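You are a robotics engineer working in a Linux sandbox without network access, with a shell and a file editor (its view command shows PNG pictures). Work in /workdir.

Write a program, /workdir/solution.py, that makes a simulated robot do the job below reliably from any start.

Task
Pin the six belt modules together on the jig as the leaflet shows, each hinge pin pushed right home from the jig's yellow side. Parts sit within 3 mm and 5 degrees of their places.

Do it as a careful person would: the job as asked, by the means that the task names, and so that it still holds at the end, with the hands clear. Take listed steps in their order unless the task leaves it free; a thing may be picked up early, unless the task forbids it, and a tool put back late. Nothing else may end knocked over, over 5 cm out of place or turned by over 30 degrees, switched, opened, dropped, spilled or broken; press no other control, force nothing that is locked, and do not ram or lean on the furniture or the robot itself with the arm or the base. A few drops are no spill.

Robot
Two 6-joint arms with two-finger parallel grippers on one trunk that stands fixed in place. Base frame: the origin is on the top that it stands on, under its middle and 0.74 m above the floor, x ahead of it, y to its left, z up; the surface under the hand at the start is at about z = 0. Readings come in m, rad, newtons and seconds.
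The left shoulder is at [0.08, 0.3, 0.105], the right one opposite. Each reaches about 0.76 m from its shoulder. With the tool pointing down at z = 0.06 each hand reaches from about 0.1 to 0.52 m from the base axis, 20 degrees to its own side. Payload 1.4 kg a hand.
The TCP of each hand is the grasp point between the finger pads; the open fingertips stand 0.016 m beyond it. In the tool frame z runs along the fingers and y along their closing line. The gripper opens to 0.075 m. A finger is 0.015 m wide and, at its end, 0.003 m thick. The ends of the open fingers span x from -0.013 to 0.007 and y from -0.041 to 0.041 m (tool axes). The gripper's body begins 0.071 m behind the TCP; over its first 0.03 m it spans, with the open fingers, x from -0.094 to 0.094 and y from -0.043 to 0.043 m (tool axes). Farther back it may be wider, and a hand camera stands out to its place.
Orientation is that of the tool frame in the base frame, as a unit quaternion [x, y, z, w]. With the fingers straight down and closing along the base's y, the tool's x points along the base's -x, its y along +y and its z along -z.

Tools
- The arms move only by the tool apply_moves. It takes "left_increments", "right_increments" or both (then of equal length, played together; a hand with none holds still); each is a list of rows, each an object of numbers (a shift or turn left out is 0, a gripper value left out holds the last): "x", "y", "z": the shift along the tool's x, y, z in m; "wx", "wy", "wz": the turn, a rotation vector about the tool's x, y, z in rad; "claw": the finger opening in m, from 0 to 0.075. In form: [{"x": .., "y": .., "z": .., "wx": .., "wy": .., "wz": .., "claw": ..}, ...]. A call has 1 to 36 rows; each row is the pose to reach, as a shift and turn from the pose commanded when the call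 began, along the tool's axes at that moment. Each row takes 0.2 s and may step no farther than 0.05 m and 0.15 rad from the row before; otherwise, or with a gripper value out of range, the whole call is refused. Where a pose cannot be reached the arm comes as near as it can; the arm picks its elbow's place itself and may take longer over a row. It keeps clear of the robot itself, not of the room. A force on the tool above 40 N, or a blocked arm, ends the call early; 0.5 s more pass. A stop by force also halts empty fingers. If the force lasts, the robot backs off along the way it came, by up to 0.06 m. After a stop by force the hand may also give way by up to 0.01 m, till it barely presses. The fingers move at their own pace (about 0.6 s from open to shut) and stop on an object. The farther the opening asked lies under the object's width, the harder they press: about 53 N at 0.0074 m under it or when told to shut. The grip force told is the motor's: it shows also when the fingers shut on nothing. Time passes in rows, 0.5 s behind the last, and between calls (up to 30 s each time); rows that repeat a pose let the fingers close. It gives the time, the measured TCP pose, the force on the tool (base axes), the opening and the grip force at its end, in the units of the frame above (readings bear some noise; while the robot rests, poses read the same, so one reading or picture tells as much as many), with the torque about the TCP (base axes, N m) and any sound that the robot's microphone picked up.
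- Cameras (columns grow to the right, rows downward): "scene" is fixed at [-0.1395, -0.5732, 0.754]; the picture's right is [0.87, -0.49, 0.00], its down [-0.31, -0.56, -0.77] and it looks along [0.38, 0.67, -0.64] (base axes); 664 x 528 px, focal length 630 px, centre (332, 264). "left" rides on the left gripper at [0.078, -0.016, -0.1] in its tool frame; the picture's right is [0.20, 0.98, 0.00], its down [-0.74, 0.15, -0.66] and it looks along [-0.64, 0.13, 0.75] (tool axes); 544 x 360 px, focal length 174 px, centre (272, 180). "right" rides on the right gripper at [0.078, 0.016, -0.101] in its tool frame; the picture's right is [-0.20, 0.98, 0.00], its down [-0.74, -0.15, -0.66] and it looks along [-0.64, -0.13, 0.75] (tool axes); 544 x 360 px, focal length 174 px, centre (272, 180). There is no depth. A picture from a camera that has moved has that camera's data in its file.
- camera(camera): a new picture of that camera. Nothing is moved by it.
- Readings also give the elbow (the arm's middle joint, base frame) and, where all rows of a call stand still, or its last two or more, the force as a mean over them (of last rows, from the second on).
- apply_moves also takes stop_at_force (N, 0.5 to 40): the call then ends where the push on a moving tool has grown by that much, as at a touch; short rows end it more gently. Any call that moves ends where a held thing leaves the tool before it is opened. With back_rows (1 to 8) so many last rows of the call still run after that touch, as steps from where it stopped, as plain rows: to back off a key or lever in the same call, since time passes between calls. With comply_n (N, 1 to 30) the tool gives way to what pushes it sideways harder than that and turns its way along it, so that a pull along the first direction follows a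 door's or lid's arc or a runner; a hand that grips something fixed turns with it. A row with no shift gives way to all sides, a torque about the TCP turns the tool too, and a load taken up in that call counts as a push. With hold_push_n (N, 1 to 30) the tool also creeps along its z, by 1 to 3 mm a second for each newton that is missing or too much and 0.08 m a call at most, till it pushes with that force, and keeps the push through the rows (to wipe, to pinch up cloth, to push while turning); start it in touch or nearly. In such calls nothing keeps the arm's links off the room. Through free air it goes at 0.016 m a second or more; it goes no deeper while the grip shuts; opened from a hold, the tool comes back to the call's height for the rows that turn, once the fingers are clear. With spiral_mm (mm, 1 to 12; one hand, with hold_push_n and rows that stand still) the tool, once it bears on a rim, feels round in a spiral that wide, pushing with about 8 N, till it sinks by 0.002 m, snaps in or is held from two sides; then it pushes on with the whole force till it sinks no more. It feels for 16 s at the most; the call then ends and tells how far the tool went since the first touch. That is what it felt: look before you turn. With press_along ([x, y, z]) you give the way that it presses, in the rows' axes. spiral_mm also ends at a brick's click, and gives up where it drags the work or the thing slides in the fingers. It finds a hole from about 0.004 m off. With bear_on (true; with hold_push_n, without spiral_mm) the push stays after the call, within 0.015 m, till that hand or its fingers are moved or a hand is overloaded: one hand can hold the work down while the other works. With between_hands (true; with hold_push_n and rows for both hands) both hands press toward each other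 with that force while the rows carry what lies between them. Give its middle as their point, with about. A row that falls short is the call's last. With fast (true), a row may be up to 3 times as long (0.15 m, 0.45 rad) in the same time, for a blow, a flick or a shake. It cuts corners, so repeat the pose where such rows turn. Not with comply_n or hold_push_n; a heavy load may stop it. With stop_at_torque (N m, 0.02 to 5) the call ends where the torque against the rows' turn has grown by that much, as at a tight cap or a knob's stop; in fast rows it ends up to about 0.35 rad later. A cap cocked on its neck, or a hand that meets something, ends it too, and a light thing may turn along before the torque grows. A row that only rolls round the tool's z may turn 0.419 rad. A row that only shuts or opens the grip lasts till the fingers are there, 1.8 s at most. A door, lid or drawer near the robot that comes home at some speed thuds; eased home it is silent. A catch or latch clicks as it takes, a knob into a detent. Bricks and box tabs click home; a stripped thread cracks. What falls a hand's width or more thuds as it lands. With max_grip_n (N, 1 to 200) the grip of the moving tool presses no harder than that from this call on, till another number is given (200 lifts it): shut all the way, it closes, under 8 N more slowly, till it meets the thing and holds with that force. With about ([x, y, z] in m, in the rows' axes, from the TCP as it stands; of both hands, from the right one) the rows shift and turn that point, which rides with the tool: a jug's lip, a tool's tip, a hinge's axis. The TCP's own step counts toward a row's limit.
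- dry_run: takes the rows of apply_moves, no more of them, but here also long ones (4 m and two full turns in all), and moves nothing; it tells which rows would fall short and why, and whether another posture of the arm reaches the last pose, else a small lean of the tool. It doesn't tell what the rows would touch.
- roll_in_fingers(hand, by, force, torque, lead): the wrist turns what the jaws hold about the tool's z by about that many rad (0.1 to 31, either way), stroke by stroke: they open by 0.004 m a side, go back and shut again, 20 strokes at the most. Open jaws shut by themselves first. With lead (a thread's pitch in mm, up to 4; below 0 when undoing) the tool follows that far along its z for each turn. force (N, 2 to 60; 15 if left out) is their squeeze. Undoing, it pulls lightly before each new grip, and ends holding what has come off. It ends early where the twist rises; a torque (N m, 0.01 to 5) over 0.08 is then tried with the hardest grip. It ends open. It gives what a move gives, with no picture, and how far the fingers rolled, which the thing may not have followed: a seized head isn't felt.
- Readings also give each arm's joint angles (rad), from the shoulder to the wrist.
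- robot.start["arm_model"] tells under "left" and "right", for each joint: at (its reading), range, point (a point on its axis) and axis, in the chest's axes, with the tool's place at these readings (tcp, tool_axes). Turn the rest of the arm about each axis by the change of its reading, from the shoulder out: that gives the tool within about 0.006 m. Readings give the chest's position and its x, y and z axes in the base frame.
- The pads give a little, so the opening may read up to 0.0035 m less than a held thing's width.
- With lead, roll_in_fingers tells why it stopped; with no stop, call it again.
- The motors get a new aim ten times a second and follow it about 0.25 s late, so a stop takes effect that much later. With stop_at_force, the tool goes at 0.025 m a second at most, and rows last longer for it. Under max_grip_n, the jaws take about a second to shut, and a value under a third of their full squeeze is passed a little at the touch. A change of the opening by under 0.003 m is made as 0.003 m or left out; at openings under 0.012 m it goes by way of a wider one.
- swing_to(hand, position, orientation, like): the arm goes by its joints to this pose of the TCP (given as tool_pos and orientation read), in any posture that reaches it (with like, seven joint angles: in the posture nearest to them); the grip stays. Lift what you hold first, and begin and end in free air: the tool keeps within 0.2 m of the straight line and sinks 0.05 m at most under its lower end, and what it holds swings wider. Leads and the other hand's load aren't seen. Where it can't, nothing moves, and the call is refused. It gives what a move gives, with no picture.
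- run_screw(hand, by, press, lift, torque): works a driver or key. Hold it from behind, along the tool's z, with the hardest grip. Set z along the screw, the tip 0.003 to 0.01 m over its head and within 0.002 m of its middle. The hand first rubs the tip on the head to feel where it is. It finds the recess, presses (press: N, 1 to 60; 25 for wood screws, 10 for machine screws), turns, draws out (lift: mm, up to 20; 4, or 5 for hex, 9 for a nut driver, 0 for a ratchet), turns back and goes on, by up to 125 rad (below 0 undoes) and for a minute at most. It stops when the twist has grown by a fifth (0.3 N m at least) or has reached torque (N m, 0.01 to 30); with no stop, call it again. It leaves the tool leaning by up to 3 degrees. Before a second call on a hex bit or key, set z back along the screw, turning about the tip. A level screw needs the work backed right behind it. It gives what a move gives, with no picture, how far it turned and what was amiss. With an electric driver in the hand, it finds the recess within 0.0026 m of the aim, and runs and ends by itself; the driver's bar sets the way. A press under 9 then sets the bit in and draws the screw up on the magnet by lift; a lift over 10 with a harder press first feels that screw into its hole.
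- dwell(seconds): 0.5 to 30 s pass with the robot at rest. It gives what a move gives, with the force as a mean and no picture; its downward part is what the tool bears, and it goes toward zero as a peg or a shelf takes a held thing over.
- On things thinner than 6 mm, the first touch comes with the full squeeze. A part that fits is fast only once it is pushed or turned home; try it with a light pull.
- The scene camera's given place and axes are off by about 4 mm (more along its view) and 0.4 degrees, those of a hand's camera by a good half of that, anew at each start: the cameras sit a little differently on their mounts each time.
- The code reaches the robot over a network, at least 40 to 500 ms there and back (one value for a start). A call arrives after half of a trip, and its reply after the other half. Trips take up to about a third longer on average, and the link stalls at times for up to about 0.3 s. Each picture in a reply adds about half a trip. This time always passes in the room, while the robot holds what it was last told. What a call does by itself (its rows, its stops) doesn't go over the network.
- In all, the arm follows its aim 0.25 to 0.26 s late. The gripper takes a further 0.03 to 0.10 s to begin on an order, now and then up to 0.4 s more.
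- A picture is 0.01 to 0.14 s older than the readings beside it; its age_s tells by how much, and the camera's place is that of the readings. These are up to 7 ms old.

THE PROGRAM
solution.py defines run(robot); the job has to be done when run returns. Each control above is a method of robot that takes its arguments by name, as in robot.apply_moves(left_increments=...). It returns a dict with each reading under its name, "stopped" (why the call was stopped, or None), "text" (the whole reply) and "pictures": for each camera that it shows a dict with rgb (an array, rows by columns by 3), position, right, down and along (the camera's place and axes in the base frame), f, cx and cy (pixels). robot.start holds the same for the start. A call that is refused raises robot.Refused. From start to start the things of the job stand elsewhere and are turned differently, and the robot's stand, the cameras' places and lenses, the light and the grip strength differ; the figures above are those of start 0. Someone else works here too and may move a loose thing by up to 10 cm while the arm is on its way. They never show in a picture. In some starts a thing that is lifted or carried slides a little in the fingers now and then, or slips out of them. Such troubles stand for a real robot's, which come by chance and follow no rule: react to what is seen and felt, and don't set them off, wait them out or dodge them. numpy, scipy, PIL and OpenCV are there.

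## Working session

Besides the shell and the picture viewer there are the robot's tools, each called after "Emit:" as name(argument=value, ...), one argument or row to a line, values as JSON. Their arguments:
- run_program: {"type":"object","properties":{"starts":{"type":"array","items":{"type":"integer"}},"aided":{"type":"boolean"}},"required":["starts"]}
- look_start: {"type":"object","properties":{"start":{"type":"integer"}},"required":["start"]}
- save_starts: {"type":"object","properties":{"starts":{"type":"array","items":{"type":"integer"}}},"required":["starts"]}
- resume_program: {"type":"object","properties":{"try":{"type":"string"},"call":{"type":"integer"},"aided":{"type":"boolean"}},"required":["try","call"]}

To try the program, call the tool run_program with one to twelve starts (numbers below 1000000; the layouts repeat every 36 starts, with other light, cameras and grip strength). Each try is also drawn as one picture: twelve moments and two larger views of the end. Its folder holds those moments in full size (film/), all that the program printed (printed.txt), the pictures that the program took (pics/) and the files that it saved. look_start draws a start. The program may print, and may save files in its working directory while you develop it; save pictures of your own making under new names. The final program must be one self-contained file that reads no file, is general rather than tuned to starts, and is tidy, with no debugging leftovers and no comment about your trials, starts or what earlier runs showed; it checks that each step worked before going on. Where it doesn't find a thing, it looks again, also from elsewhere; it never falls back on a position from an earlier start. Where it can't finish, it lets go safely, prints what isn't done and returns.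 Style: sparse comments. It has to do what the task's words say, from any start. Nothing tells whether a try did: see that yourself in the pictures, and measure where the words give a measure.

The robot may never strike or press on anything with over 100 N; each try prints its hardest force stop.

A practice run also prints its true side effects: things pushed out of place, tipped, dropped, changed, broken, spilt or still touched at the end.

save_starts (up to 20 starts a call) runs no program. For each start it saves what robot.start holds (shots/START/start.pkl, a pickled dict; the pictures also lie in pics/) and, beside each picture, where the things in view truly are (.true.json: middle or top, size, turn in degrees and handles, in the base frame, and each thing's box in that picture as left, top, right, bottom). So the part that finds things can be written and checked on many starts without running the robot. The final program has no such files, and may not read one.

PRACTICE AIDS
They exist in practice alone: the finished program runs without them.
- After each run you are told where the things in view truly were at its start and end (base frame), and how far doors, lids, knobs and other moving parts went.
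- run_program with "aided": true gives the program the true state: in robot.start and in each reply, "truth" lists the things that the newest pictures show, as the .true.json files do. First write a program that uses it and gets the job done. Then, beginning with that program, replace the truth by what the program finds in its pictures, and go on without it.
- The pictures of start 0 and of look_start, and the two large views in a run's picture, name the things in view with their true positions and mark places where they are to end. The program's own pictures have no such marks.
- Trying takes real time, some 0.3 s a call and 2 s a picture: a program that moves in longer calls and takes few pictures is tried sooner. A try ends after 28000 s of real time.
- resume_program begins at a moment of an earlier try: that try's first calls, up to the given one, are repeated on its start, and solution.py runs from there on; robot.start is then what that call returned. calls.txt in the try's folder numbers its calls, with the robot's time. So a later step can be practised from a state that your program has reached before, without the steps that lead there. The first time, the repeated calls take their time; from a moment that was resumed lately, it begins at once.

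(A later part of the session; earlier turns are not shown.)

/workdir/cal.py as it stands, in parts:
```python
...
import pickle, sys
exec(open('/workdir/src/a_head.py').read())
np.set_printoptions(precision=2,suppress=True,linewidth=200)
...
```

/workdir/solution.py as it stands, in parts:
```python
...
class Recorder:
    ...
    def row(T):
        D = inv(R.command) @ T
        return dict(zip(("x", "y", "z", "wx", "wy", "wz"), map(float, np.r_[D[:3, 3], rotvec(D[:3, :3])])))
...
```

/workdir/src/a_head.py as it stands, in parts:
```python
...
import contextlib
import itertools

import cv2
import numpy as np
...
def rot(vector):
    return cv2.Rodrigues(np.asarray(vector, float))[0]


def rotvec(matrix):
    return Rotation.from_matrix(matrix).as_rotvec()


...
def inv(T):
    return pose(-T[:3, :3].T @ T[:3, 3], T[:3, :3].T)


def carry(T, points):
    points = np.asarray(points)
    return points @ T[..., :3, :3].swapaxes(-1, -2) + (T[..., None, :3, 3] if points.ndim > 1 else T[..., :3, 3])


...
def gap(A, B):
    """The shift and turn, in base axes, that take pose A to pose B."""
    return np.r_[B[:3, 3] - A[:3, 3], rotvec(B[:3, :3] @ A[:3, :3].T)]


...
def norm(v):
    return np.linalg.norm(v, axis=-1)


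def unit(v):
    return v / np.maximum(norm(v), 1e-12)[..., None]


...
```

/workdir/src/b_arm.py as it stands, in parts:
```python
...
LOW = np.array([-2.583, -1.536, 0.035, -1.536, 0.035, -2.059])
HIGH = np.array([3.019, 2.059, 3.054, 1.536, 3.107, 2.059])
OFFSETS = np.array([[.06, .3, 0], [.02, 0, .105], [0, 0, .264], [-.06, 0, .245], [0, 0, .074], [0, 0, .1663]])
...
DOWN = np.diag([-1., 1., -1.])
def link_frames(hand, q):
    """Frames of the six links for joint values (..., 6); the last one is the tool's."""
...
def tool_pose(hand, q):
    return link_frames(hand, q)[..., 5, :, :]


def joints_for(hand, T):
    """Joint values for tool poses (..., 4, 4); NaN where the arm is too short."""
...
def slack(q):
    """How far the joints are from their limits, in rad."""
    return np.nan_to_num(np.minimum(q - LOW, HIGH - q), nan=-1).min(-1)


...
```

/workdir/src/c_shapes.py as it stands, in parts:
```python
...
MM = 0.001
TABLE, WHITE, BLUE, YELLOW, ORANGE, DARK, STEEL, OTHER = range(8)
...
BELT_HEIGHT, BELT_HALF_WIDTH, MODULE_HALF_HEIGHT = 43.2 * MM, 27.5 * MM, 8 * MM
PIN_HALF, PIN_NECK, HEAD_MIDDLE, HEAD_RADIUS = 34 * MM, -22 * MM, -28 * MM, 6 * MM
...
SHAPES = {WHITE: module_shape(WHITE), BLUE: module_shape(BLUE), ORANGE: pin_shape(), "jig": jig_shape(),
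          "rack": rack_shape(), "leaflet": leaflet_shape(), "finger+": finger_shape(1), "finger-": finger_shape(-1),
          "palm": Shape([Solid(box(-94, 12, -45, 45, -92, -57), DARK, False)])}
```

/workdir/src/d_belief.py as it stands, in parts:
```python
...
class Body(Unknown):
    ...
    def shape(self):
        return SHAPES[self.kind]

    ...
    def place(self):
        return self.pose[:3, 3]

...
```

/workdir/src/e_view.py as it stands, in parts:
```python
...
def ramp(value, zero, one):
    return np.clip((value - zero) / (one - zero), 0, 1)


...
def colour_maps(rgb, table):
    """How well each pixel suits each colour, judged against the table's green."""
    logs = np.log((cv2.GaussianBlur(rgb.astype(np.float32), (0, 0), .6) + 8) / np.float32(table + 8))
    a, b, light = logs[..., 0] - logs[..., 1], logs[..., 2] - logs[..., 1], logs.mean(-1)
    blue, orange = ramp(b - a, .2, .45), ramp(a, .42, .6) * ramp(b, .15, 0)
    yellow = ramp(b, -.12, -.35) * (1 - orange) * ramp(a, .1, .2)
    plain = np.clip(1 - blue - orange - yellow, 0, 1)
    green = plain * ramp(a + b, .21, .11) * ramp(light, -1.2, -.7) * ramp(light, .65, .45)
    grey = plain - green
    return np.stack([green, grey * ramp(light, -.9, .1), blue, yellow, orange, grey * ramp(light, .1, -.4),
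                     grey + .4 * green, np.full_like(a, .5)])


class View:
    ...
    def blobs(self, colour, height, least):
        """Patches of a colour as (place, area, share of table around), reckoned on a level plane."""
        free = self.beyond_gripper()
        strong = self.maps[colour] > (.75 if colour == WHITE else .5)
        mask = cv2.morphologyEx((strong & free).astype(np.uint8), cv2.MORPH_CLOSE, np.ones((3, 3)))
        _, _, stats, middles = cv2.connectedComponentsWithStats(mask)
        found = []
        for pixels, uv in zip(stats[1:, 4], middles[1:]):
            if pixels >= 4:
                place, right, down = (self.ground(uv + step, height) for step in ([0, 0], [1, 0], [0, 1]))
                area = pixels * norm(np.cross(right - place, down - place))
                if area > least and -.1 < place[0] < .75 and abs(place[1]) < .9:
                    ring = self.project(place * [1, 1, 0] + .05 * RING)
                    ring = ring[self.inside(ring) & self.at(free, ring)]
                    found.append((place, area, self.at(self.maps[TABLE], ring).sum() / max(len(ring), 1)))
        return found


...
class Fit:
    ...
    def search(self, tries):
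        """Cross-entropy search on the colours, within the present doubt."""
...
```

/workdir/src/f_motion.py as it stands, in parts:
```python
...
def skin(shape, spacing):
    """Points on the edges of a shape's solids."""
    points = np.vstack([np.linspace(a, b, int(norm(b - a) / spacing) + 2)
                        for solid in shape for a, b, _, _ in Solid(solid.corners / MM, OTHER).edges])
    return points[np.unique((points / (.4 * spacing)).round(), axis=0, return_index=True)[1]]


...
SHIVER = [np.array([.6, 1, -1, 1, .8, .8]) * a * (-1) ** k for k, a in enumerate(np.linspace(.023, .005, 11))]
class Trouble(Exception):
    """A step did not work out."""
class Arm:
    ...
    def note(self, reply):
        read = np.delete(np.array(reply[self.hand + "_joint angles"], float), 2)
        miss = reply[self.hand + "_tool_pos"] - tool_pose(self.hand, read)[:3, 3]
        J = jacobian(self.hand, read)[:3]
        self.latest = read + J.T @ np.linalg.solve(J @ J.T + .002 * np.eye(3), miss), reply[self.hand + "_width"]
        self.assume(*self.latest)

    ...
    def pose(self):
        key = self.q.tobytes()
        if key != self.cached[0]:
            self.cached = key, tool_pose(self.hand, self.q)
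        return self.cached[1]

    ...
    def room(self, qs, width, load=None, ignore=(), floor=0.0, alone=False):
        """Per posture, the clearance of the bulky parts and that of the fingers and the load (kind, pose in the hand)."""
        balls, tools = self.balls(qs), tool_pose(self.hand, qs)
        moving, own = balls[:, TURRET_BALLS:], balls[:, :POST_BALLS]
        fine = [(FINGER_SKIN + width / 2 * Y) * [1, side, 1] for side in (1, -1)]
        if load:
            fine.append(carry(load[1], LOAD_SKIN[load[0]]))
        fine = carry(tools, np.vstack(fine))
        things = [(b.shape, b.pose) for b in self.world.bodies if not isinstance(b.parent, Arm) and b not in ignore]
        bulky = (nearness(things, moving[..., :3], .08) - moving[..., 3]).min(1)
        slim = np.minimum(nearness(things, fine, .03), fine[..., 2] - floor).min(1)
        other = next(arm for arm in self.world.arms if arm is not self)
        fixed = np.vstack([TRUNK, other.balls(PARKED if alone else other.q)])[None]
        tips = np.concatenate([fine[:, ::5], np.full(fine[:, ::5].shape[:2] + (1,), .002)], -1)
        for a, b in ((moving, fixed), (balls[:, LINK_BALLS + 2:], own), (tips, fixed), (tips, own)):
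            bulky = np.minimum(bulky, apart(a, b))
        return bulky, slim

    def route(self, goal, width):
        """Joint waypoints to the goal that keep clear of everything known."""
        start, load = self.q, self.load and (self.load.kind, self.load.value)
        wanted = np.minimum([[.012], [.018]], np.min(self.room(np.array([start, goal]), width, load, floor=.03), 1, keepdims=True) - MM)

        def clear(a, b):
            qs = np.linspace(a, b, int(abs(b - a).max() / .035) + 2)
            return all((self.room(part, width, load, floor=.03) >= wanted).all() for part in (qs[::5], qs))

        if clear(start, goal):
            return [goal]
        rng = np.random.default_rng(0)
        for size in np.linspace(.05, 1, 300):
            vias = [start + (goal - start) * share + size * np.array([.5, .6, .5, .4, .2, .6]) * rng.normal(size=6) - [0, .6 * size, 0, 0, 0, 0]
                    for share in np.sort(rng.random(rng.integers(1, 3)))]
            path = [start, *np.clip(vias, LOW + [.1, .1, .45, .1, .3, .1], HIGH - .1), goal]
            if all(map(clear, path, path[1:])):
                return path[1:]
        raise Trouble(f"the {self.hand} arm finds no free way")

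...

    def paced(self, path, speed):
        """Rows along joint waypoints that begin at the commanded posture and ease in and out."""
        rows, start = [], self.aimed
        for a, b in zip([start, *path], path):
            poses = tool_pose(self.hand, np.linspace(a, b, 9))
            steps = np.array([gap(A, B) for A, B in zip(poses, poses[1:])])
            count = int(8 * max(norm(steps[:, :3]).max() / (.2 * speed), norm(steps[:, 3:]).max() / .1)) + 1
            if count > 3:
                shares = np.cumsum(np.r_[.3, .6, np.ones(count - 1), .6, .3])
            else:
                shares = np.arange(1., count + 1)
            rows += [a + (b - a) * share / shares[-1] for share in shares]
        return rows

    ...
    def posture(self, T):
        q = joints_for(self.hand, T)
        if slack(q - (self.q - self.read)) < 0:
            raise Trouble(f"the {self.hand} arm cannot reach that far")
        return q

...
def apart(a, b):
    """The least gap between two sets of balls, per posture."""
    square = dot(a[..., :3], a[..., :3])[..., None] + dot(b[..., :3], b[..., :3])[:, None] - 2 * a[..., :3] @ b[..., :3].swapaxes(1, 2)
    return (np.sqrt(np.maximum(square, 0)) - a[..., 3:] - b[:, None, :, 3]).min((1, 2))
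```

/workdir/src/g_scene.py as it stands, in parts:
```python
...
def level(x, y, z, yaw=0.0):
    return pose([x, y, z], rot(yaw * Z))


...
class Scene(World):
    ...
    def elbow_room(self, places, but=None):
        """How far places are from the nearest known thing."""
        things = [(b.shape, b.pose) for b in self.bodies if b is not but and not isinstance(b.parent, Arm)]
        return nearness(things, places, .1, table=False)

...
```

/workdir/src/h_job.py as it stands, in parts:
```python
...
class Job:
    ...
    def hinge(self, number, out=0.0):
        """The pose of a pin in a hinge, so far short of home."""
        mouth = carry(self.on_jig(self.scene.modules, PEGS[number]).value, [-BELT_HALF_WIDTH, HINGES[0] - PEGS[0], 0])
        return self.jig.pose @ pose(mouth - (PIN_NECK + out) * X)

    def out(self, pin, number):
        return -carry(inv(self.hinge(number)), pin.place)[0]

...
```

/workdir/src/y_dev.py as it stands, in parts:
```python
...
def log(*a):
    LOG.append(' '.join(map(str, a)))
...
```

```bash
cd /workdir && cat > tmp/pr7.py <<'E'
exec(open('/workdir/tmp/pr2.py').read().split("if __name__")[0])
from scipy.optimize import least_squares
p=T[:,:3,3]; v=unit((p-np.where(p[:,1:2]<-.15,[.06,-.3,0],0))*[1,1,0]+[.05,0,0]); v=unit(.1*v+.03*X)
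def at(s): 
    Tc=T.copy(); Tc[:,:3,3]+=v*s[:,None]; return joints_for('right',Tc)
qc=at(short); use=bad&(short<.09)&np.isfinite(qc).all(1); Fc=link_frames('right',qc[use])
free=np.vstack([at(short+.004)[~bad],at(short+.02)[use]]); free=free[np.isfinite(free).all(1)]
FF=np.concatenate([Fc,link_frames('right',free)]); nc=len(Fc); n=len(FF); Ti=np.linalg.inv(FF[:,5])
def boxd(p,b):
    c=(b[0::2]+b[1::2])/2; h=(b[1::2]-b[0::2])/2; d=abs(p-c)-h
    return norm(np.maximum(d,0))+np.minimum(d.max(-1),0)
mode=sys.argv[1]
fing0=np.array([[-62,8,38,65,-70,16],[-62,8,-65,-38,-70,16],[-94,12,-45,45,-92,-57],[-80,-10,-35,35,-160,-90],[75,100,5,30,-120,-95]],float)
ball0=np.array([(87,16,-111,23),(-44,0,-110,40),(-70,30,-70,25),(-70,-30,-70,25),(-10,30,-70,25),(-10,-30,-70,25),(-15,48,-35,22),(-15,-48,-35,22),(0,40,5,10),(0,-40,5,10),(-45,45,-50,22),(-45,-45,-50,22)],float)
if mode=='box': ball0=ball0[:1]
else: fing0=fing0[:0]
wrist0=np.array([(0,0,0,36),(-40,0,60,35)],float)
obs0=np.array([(0,0,20,39),(0,0,62,39),(20,20,105,30),(20,-20,105,30),(34,0,86,35),(0,0,40,34),(0,0,120,34),(0,0,180,34),(0,0,15,58),(-4,0,75,40),(-20,0,130,28),(-36,0,180,28),(-52,0,230,28),(-67,0,280,28),(-83,0,330,28)],float)
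parts=[fing0,ball0,wrist0,obs0]; x0=np.concatenate([a.ravel() for a in parts]); cut=np.cumsum([a.size for a in parts])[:-1]
def split(x): return [a.reshape(b.shape)*MM for a,b in zip(np.split(x,cut),parts)]
def D(x,soft=.001):
    h,s,w,o=split(x)
    b=np.concatenate([carry(FF[:,0],o[:5,:3]),carry(FF[:,1],o[5:8,:3]),np.broadcast_to(o[8:,:3],(n,len(o)-8,3))],1)
    loc=carry(Ti,b); a=carry(FF[:,3],w[:,:3])
    d=np.concatenate([*[boxd(loc,k)[:,None] for k in h],norm(s[:,None,:3]-loc[:,None])-s[:,3,None],norm(a[:,:,None]-b[:,None])-w[:,3,None]],1)-o[:,3]
    D.d=d; m=d.min((1,2)); return m-soft*np.log(np.exp(-(d-m[:,None,None])/soft).sum((1,2)))
def res(x):
    d=D(x)/MM
    return np.r_[d[:nc]/2,np.logaddexp(0,-d[nc:])/2,(x-x0)/20]
r=least_squares(res,x0,loss='soft_l1',max_nfev=45)
d=D(r.x)*1e3; print(mode,'contacts',nc,'abs pct',np.percentile(abs(d[:nc]),[50,80,95]),'worst',np.sort(d[:nc])[-8:],'free',np.sort(d[nc:])[:8])
h,s,w,o=split(r.x); k=D.d[:nc].reshape(nc,-1).argmin(1)
for i,b in enumerate([*h,*s,*w]): print('hand',b*1e3,(k//len(o)==i).sum())
for i,b in enumerate(o): print('obs',b*1e3,(k%len(o)==i).sum())
E
(OMP_NUM_THREADS=1 python tmp/pr7.py box > tmp/o1 &  OMP_NUM_THREADS=1 python tmp/pr7.py ball > tmp/o2; wait); paste tmp/o1 tmp/o2 | cut -c1-330
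```

```text
box contacts 311 abs pct [ 1.7  4.9 13.7] worst [ 18.4  18.8  18.9  19.8  20.3  79.6  87.1 112.7] free [-30.6 -23.8 -11.8  -9.5  -9.1  -8.7  -8.5  -4.9]	ball contacts 311 abs pct [ 2.1  7.2 19.7] worst [22.1 24.1 25.4 28.2 32.2 65.5 78.  89.4] free [-17.1  -8.7  -6.   -5.6  -5.   -4.8  -4.3  -3.8]
hand [-68.9  18.7  30.8  55.8 -64.4   4.5] 80	hand [  82.1   20.9 -114.7   23.7] 65
hand [-88.   24.7 -56.4 -17.1 -64.4 -13.8] 70	hand [ -36.4    2.  -121.1   51.5] 7
hand [-100.9   13.   -29.9   74.9  -78.6  -55.7] 61	hand [-82.5  49.9 -45.2  15.3] 20
hand [ -74.4   -7.   -74.2   29.9 -158.6  -53.2] 31	hand [-94.1 -68.5 -99.4  18.8] 12
hand [  86.9   79.7   -4.    36.4 -120.   -71.6] 15	hand [-16.5  66.4 -80.8  13.5] 8
hand [  83.7   19.3 -113.4   28.6] 46	hand [-16.3 -81.5 -58.3   5.3] 32
hand [ 0.  -0.1 -0.  35.9] 0	hand [ -7.9  40.1 -39.   28. ] 74
hand [-66.1   3.3  41.   39.5] 8	hand [ 29.8 -57.3 -38.    5.1] 40
obs [-0.9  0.3 18.9 38. ] 1	hand [ 5.5 41.8 21.4 -1.1] 23
obs [-0.1  2.9 61.2 39.8] 1	hand [ -7.9 -33.5   8.5  13.3] 12
obs [ 26.8   3.9 107.7  29.7] 87	hand [-42.5  36.6 -56.5  15.9] 3
obs [ 72.  -18.9 114.9  -8.8] 20	hand [-63.1 -49.7 -42.4  12.5] 9
obs [105.5   5.5  77.3  -7.5] 89	hand [-0.   0.3  0.2 36.4] 0
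obs [ 4.6  0.  35.1 32.8] 43	hand [-81.4   5.8  66.6  27.7] 6
obs [ -1.7   8.1 109.2  27.2] 8	obs [ 15.6 -25.3  -8.6  43.7] 1
obs [ -0.   0. 180.  34.] 0	obs [ 3.3 12.9 53.3 47.4] 9
obs [ 7.3  0.9 39.7 37.2] 27	obs [ 42.7  22.8 103.9  16.9] 30
obs [ 4.   2.2 86.4 19.3] 15	obs [ 38.9 -12.  121.9  15.4] 42
obs [  4.3  -6.1 138.4   0.9] 4	obs [67.5  1.9 81.2 13.5] 112
obs [-30.1   1.7 182.4  11.3] 6	obs [ 4.7  0.8 46.7 38.2] 42
obs [-32.2  -3.1 234.    6.9] 6	obs [ -1.1  10.1 110.6  33.6] 10
obs [-65.   -5.9 291.9  26.1] 3	obs [  0.  -0. 180.  34.] 0
obs [-80.7  -1.7 332.3  31.7] 1	obs [ 2.   3.9 12.6 56.7] 19
	obs [-4.2 -1.5 72.7 38.7] 22
	obs [ -4.6   2.2 143.8  11. ] 8
	obs [-36.7   5.4 162.7  23.4] 5
	obs [-29.    7.2 208.6  11.4] 9
	obs [-65.7  -0.2 282.1  24.4] 1
	obs [-85.4   1.2 327.6  24.6] 1
```

```bash
cd /workdir && mkdir -p old && cp -r src old/src_018 && python - <<'E'
import re
def sub(f,a,b,n=1):
    s=open(f).read(); assert s.count(a)>=1,(f,a); open(f,'w').write(s.replace(a,b) if n==0 else s.replace(a,b,n))
sub('src/a_head.py','import itertools\n','import itertools\nimport re\n')
sub('src/e_view.py','grey * ramp(light, -.9, .1), blue','grey * (.6 + .4 * ramp(light, -.9, .1)) * ramp(light, -1.5, -1.), blue')
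sub('src/e_view.py','''    return np.stack([green, grey * (.6 + .4 * ramp(light, -.9, .1)) * ramp(light, -1.5, -1.), blue, yellow, orange, grey * ramp(light, .1, -.4),
                     grey + .4 * green, np.full_like(a, .5)])''','''    white = grey * (.6 + .4 * ramp(light, -.9, .1)) * ramp(light, -1.5, -1.)
    return np.stack([green, white, blue, yellow, orange, grey * ramp(light, .1, -.4), grey + .4 * green, np.full_like(a, .5)])''')
sub('src/e_view.py','(.75 if colour == WHITE else .5)','(.88 if colour == WHITE else .5)')
f='src/f_motion.py'
sub(f,'''            bulky = np.minimum(bulky, apart(a, b))
''','''            bulky = np.minimum(bulky, apart(a, b) / 2)      # the robot gives itself a wide berth
''')
s=open(f).read()
a=s.index('    def route(self'); b=s.index('    def paced(self')
s=s[:a]+'''    def route(self, goal, width, beyond=()):
        """Joint waypoints to the goal that keep clear of everything known; the robot has to accept the postures beyond, too."""
        start, load = self.q, self.load and (self.load.kind, self.load.value)
        wanted = np.minimum([[.014], [.018]], np.min(self.room(np.array([start, goal]), width, load, floor=.03), 1, keepdims=True) - MM)

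        def clear(a, b):
            qs = np.linspace(a, b, int(abs(b - a).max() / .035) + 2)
            return all((self.room(part, width, load, floor=.03) >= wanted).all() for part in (qs[::5], qs))

        rng, refusals = np.random.default_rng(0), 0
        for size in np.r_[0, np.linspace(.05, 1, 300)]:
            vias = [start + (goal - start) * share + size * np.array([.5, .6, .5, .4, .2, .6]) * rng.normal(size=6) - [0, .6 * size, 0, 0, 0, 0]
                    for share in np.sort(rng.random(rng.integers(1, 3) * (size > 0)))]
            path = [start, *(np.clip(via, LOW + [.1, .1, .45, .1, .3, .1], HIGH - .1) for via in vias), goal]
            if all(map(clear, path, path[1:])):
                rows = [q for a, b in zip(path, path[1:]) for q in np.linspace(a, b, 8)[1:]]
                accepted = self.accepted(rows + list(beyond), width)
                if accepted == len(rows) + len(beyond):
                    return path[1:]
                refusals += 1
                if accepted >= len(rows) or refusals > 4:
                    break
        raise Trouble(f"the {self.hand} arm finds no free way")

    def accepted(self, qs, claw):
        """How many of these postures the robot would go through."""
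        try:
            text = self.robot.dry_run(**self.rows(self.nominal(qs), claw))["text"]
        except self.robot.Refused:
            return 0
        short = re.search(r"fall short: rows? (\\d+)", text)
        return int(short[1]) - 1 if short else len(qs)

    # -- moving

    def nominal(self, qs):
        """The tool's poses as the robot reads them at these true joint postures."""
        return tool_pose(self.hand, np.array(qs) - (self.q - self.read))

    def rows(self, poses, claw):
        rows = [dict(zip(("x", "y", "z", "wx", "wy", "wz"), map(float, np.r_[T[:3, 3], rotvec(T[:3, :3])])))
                for T in inv(self.command) @ poses]
        if claw is not None:
            rows[0]["claw"] = float(claw)
        return {self.hand + "_increments": rows}

    def send(self, qs, claw=None):
        """Plays true joint postures, one a row."""
        poses = self.nominal(qs)
        while len(poses):
            turns = np.array([norm(gap(self.command, T)[3:]) for T in poses[1:36]])
            count = 1 + np.cumprod(turns < 2.6).sum()
            reply = self.robot.apply_moves(**self.rows(poses[:count], claw))
            for arm in self.world.arms:
                arm.note(reply)
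            self.command, poses = poses[count - 1], poses[count:]
            if reply["stopped"] or any("out of reach" in key for key in reply):
                self.command = tool_pose(self.hand, self.read)
                raise Trouble(f"the {self.hand} arm was stopped: {reply['stopped'] or 'out of reach'}")

'''+s[b:]
open(f,'w').write(s)
E
cat > src/h_plan.py <<'E'


# ---------------------------------------------------------------- ways to hold and to push

FINGERTIP = 14.5 * MM * Z
FINGER_RIM = skin(SHAPES["finger+"].solids[:1], .5 * MM)
ABOVE = 18 * MM                     # at this height over its seat a module clears its neighbours
ENTRY = PIN_HALF - PIN_NECK         # how far a pin is from home when its tip meets the belt
LET_GO = np.array([22, 28, 34, 38]) * MM    # how far from home a pin may be left to the push


def degrees(first, last, step):
    return np.radians(np.arange(first, last + 1, step))


def turned(vector):
    return pose(R=rot(vector))


def holding(tip, yaw, tilt=0.0):
    """The tool's pose in a part's axes: the fingertip at a place, turned about the vertical, then about the pads' axis."""
    return pose(tip, rot(yaw * Z) @ DOWN @ rot(tilt * Y)) @ pose(-FINGERTIP)


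def raised(T, height):
    return pose(height * Z) @ T


def drawn(T, distance):
    return T @ pose(-distance * Z)


def hover(T):
    return drawn(raised(T, ABOVE), 40 * MM)


def pusher(yaw, half, slope, lean, roll):
    """Shut fingers behind a pin's head, by the half width and the slope of their leading side."""
    slant = max(slope - lean, 0)
    edge = pose([-PIN_HALF - 8 * MM * np.tan(slant), 0, -2 * MM], rot(-lean * Y))
    return turned(roll * X) @ edge @ holding(-half * X, yaw), 4 * slant ** 2 + .3 * (lean ** 2 + roll ** 2)


def pin_grip(yaw, tilt, depth, head):
    """On a pin's head or its shaft, clear of the cradle's lugs between them; costly if the pads get little of it."""
    grip = holding(np.zeros(3), yaw, tilt)
    grip = raised(grip, -depth - carry(grip, FINGER_RIM)[:, 2].min())
    x, _, z = carry(grip, FINGER_RIM).T
    low, under = x[z < 2.5 * MM], x[z < -2 * MM]
    if head:
        shift = min(PIN_NECK - 1.5 * MM - low.max(), HEAD_MIDDLE - (under.min() + under.max()) / 2)
        under = np.clip(under + shift, -PIN_HALF, PIN_NECK)
    else:
        shift = max(-11 * MM - low.min(), PIN_NECK + 2 * MM - x[z < 7 * MM].min())
    return pose(shift * X) @ grip, tilt ** 2 + 3 * ramp(np.ptp(under), 9 * MM, 3 * MM) ** 2 + .4 * (depth < 6 * MM)


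def table_of(choices):
    return tuple(map(np.array, zip(*choices)))


Handling = collections.namedtuple("Handling", "grips prices turns turn_prices shut wide lying yaws")
MODULE = Handling(*table_of((holding([0, 0, -2.5 * MM], yaw, tilt), 2 * tilt ** 2 + abs(np.cos(yaw)))
                            for yaw in degrees(0, 270, 90) for tilt in degrees(-48, 48, 6)),
                  *table_of([(pose(), 0.0)]), 54 * MM, 71 * MM, pose(MODULE_HALF_HEIGHT * Z), degrees(0, 150, 30))
PIN = Handling(*table_of(pin_grip(yaw, tilt, depth * MM, head) for depth, head in ((7.5, True), (5, True), (3.8, False))
                         for yaw, most in ((0, 24), (np.pi, 40)) for tilt in degrees(-40, most, 8)),
               *table_of((turned(roll * X), 2 * roll ** 2) for roll in degrees(-60, 60, 20)),
               12 * MM, 24 * MM, LYING_PIN, degrees(0, 315, 45))
HANDLING = {WHITE: MODULE, BLUE: MODULE, ORANGE: PIN}
ROLLS = table_of((turned(roll * X), .5 * roll ** 2) for roll in degrees(-70, 70, 10))
PUSHERS = table_of(pusher(yaw, half * MM, slope, lean, roll) for lean in degrees(-30, 40, 10) for roll in degrees(-75, 75, 15)
                   for yaw, half, slope in ((0, 5.8, .73), (np.pi / 2, 2.7, .17), (np.pi, 6, 0), (-np.pi / 2, 2.7, .17)))
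OUTLOOKS = table_of((turned(yaw * Z) @ pose(R=DOWN @ rot(tilt * Y)) @ pose([-.02, 0, -.12]), tilt ** 2)
                    for yaw in degrees(0, 330, 30) for tilt in degrees(-40, 40, 20))


# ---------------------------------------------------------------- choosing among them

def cheapest(costs):
    return costs.min(), np.unravel_index(costs.argmin(), costs.shape)


class Ways:
    """The ways (arm, variant, grip) to pass a row of stations (tool poses, opening), and how awkward each is."""

    def __init__(self, scene, stations, extra, ignore=()):
        self.scene, self.stations, self.rehearsed = scene, stations, set()
        self.costs = np.array([self.rate(arm, ignore) for arm in scene.arms]) + extra if stations else extra

    def rate(self, arm, ignore):
        qs = np.array([joints_for(arm.hand, tools.reshape(-1, 4, 4)) for tools, _ in self.stations])
        spare = np.minimum(slack(qs - arm.bias.value), np.nan_to_num(qs[..., 2]) - .36).min(0)
        good = spare > .025
        bulky, slim = np.ones((2, len(good)))
        for q, (_, width) in zip(qs[::-1], self.stations[::-1]):
            if good.any():
                bulky[good], slim[good] = np.minimum(arm.room(q[good], width, ignore=ignore, alone=True), [bulky[good], slim[good]])
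                good &= (bulky > 2 * MM) & (slim > .3 * MM)
        cost = 2 * ramp(spare, .15, 0) ** 2 + 3 * ramp(bulky, .03, 0) ** 2 + ramp(slim, 3 * MM, 0) ** 2
        return np.where(good, cost, np.inf).reshape(self.stations[0][0].shape[:2])

    def works(self, way):
        """Asks the robot whether it would go along; if not, the way is struck out."""
        if self.stations and way not in self.rehearsed:
            self.rehearsed.add(way)
            arm = self.scene.arms[way[0]]
            self.scene.make_way(arm)
            first, *rest = (arm.posture(tools[way[1:]]) for tools, _ in self.stations)
            beyond = [q + side * SHIVER[0] for q in rest for side in (0, 1, -1)]
            try:
                arm.route(first, max(width for _, width in self.stations), beyond)
            except Trouble:
                self.costs[way] = np.inf
                log('   refused', arm.hand, way[1:])
        return np.isfinite(self.costs[way])


def settle(chains, patience=80):
    """The cheapest chain of legs that works, as (cost, chain, ways). The Ways of one leg share arm and grip."""
    def choice(chain):
        total, picks = len(chain) - 1, []
        for leg in chain:
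            cost, (a, k) = cheapest(sum(ways.costs.min(1) for ways in leg))
            total += cost
            picks += [(a, ways.costs[a, :, k].argmin(), k) for ways in leg]
        return total, chain, picks

    for _ in range(patience * bool(chains)):
        cost, chain, picks = min(map(choice, chains), key=lambda found: found[0])
        if np.isinf(cost):
            break
        if all(ways.works(way) for ways, way in zip(sum(chain, []), picks)):
            return cost, chain, picks
    return np.inf, None, None


Plan = collections.namedtuple("Plan", "part arm turn grip variant rest")


class Planner:
    def __init__(self, scene):
        self.scene, self.rng, self.unrest = scene, np.random.default_rng(0), 0.0

    def ways(self, stations, extra=0.0, ignore=()):
        ways = Ways(self.scene, stations, extra, ignore)
        ways.costs += self.unrest * self.rng.random(ways.costs.shape[::2])[:, None]
        return ways

    def single(self, stations, extra, ignore=()):
        """The best (cost, arm, number) among tool poses, the nearer to where the arm stands the better."""
        ways = self.ways([(tools[None], width) for tools, width in stations], extra, ignore)
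        for costs, arm in zip(ways.costs, self.scene.arms):
            costs += .08 * np.nan_to_num(norm(joints_for(arm.hand, stations[0][0]) - arm.q))
        cost, _, picks = settle([[[ways]]])
        return (cost, self.scene.arms[picks[0][0]], picks[0][2]) if picks else (cost, None, None)

    def at_rest(self, part, poses, grips, extra=0.0):
        """Ways to take or leave a part at these poses."""
        tools, handling = poses[:, None] @ grips, HANDLING[part.kind]
        return self.ways([(hover(tools), handling.wide), (tools, handling.shut), (tools, handling.wide)], extra, [part])

    def pushing(self, number, out, pins=()):
        home, behind = (self.scene.hinge(number, d) @ PUSHERS[0] for d in (0, out + 5 * MM))
        return self.single([(raised(behind, ABOVE), 0), (behind, 0), (home, 0)], PUSHERS[1], pins)

    def feeding(self, number, grips, prices):
        """Ways to start a pin into its hinge; the variants are where it is let go and how the hand is rolled."""
        tools = ROLLS[0][:, None] @ grips
        front = np.concatenate([self.scene.hinge(number, ENTRY + 5 * MM) @ tools] * len(LET_GO))
        end = np.concatenate([self.scene.hinge(number, out) @ tools for out in LET_GO])
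        stations = [(raised(front, ABOVE), 12 * MM), (front, 12 * MM), (drawn(end, 14 * MM), 18 * MM), (end, 18 * MM)]
        return self.ways(stations, (prices[:, None] + ROLLS[1]).reshape(-1, 1))

    def clearings(self, part):
        """Free places on the table among the things of the job, the nearest to the jig first."""
        scene = self.scene
        ys = [body.place[1] for body in scene.bodies]
        spots = np.array([(x, y, 12 * MM) for x in np.arange(.15, .56, .05) for y in np.arange(min(ys), max(ys), .06)])
        spots = spots[(scene.elbow_room(spots, part) > .06) & (norm(spots - BASES[:, None]).min(0) > .13)]
        return spots[np.argsort(norm(spots - scene.jig.place) - np.minimum(norm(spots - BASES[:, None]).min(0), .25))]

    def carry_plan(self, parts, giving, regrip):
        """Which hand takes which part how: straight to its place, or else to the table for another grip."""
        arms, handling = self.scene.arms, HANDLING[parts[0].kind]
        held = [part for part in parts if part.parent in arms]
        if held:
            grips = inv(held[0].value)[None]
            takings = {held[0]: Ways(self.scene, [], np.where([[[arm is held[0].parent]] for arm in arms], 0, np.inf))}
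        else:
            grips, prices = handling.grips, handling.prices + handling.turn_prices[:, None]
            takings = {part: self.at_rest(part, part.pose @ handling.turns, grips, prices) for part in parts}
        takings = {part: ways for part, ways in takings.items() if np.isfinite(ways.costs).any()}
        onward = giving(handling.grips) if takings and (regrip or not held) else None
        direct = giving(grips) if held else onward
        chains = [[[ways, direct]] for part, ways in takings.items() if part not in regrip]
        cost, chain, picks = settle(chains)
        rests = {}
        if takings and cost > 4:
            part, taking = min(takings.items(), key=lambda item: item[1].costs.min())
            onward, spots = onward or giving(handling.grips), self.clearings(part)
            for batch in np.array_split(spots, len(spots) // 5 + 1):
                for T in (level(*spot[:2], 0, yaw) @ handling.lying for spot in batch for yaw in handling.yaws):
                    putting = self.at_rest(part, raised(T, 3.5 * MM)[None] @ FLIPS[:1 + (handling is MODULE)], grips)
                    if np.isfinite(putting.costs.min(1) + taking.costs.min(1)).any():
                        chains.append([[taking, putting], [self.at_rest(part, T[None], handling.grips, handling.prices), onward]])
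                        rests[putting] = T
                cost, chain, picks = settle(chains)
                if chain:
                    break
        if not chain:
            raise Trouble("no hand can bring a part to its place")
        (a, turn, k), (_, variant, _) = picks[:2]
        part, rest = next(part for part, ways in takings.items() if ways is chain[0][0]), rests.get(chain[0][1])
        log('PLAN', part.kind, part.place * 1e3, arms[a].hand, round(cost, 2), 'turn', turn, 'grip', k, 'variant', variant, 'rest', None if rest is None else rest[:3, 3] * 1e3, picks[2:])
        return Plan(part, arms[a], handling.turns[turn], grips[k], variant, None if rest is None else rest @ FLIPS[variant])


FLIPS = np.array([pose(), turned(np.pi * Z)])
BASES = np.array([OFFSETS[0], OFFSETS[0] * [1, -1, 1]])
E
git -C /workdir status 2>/dev/null | head -1; sed -n 1,5p runs/019_start13/calls.txt; tail -2 runs/019_start13/calls.txt | cut -c1-200
```

```text
1 3.1 s apply_moves
2 6.4 s apply_moves
3 10.3 s apply_moves
4 12.8 s apply_moves
5 13.1 s dry_run
1503 585.5 s dry_run
1504 585.9 s dry_run
```

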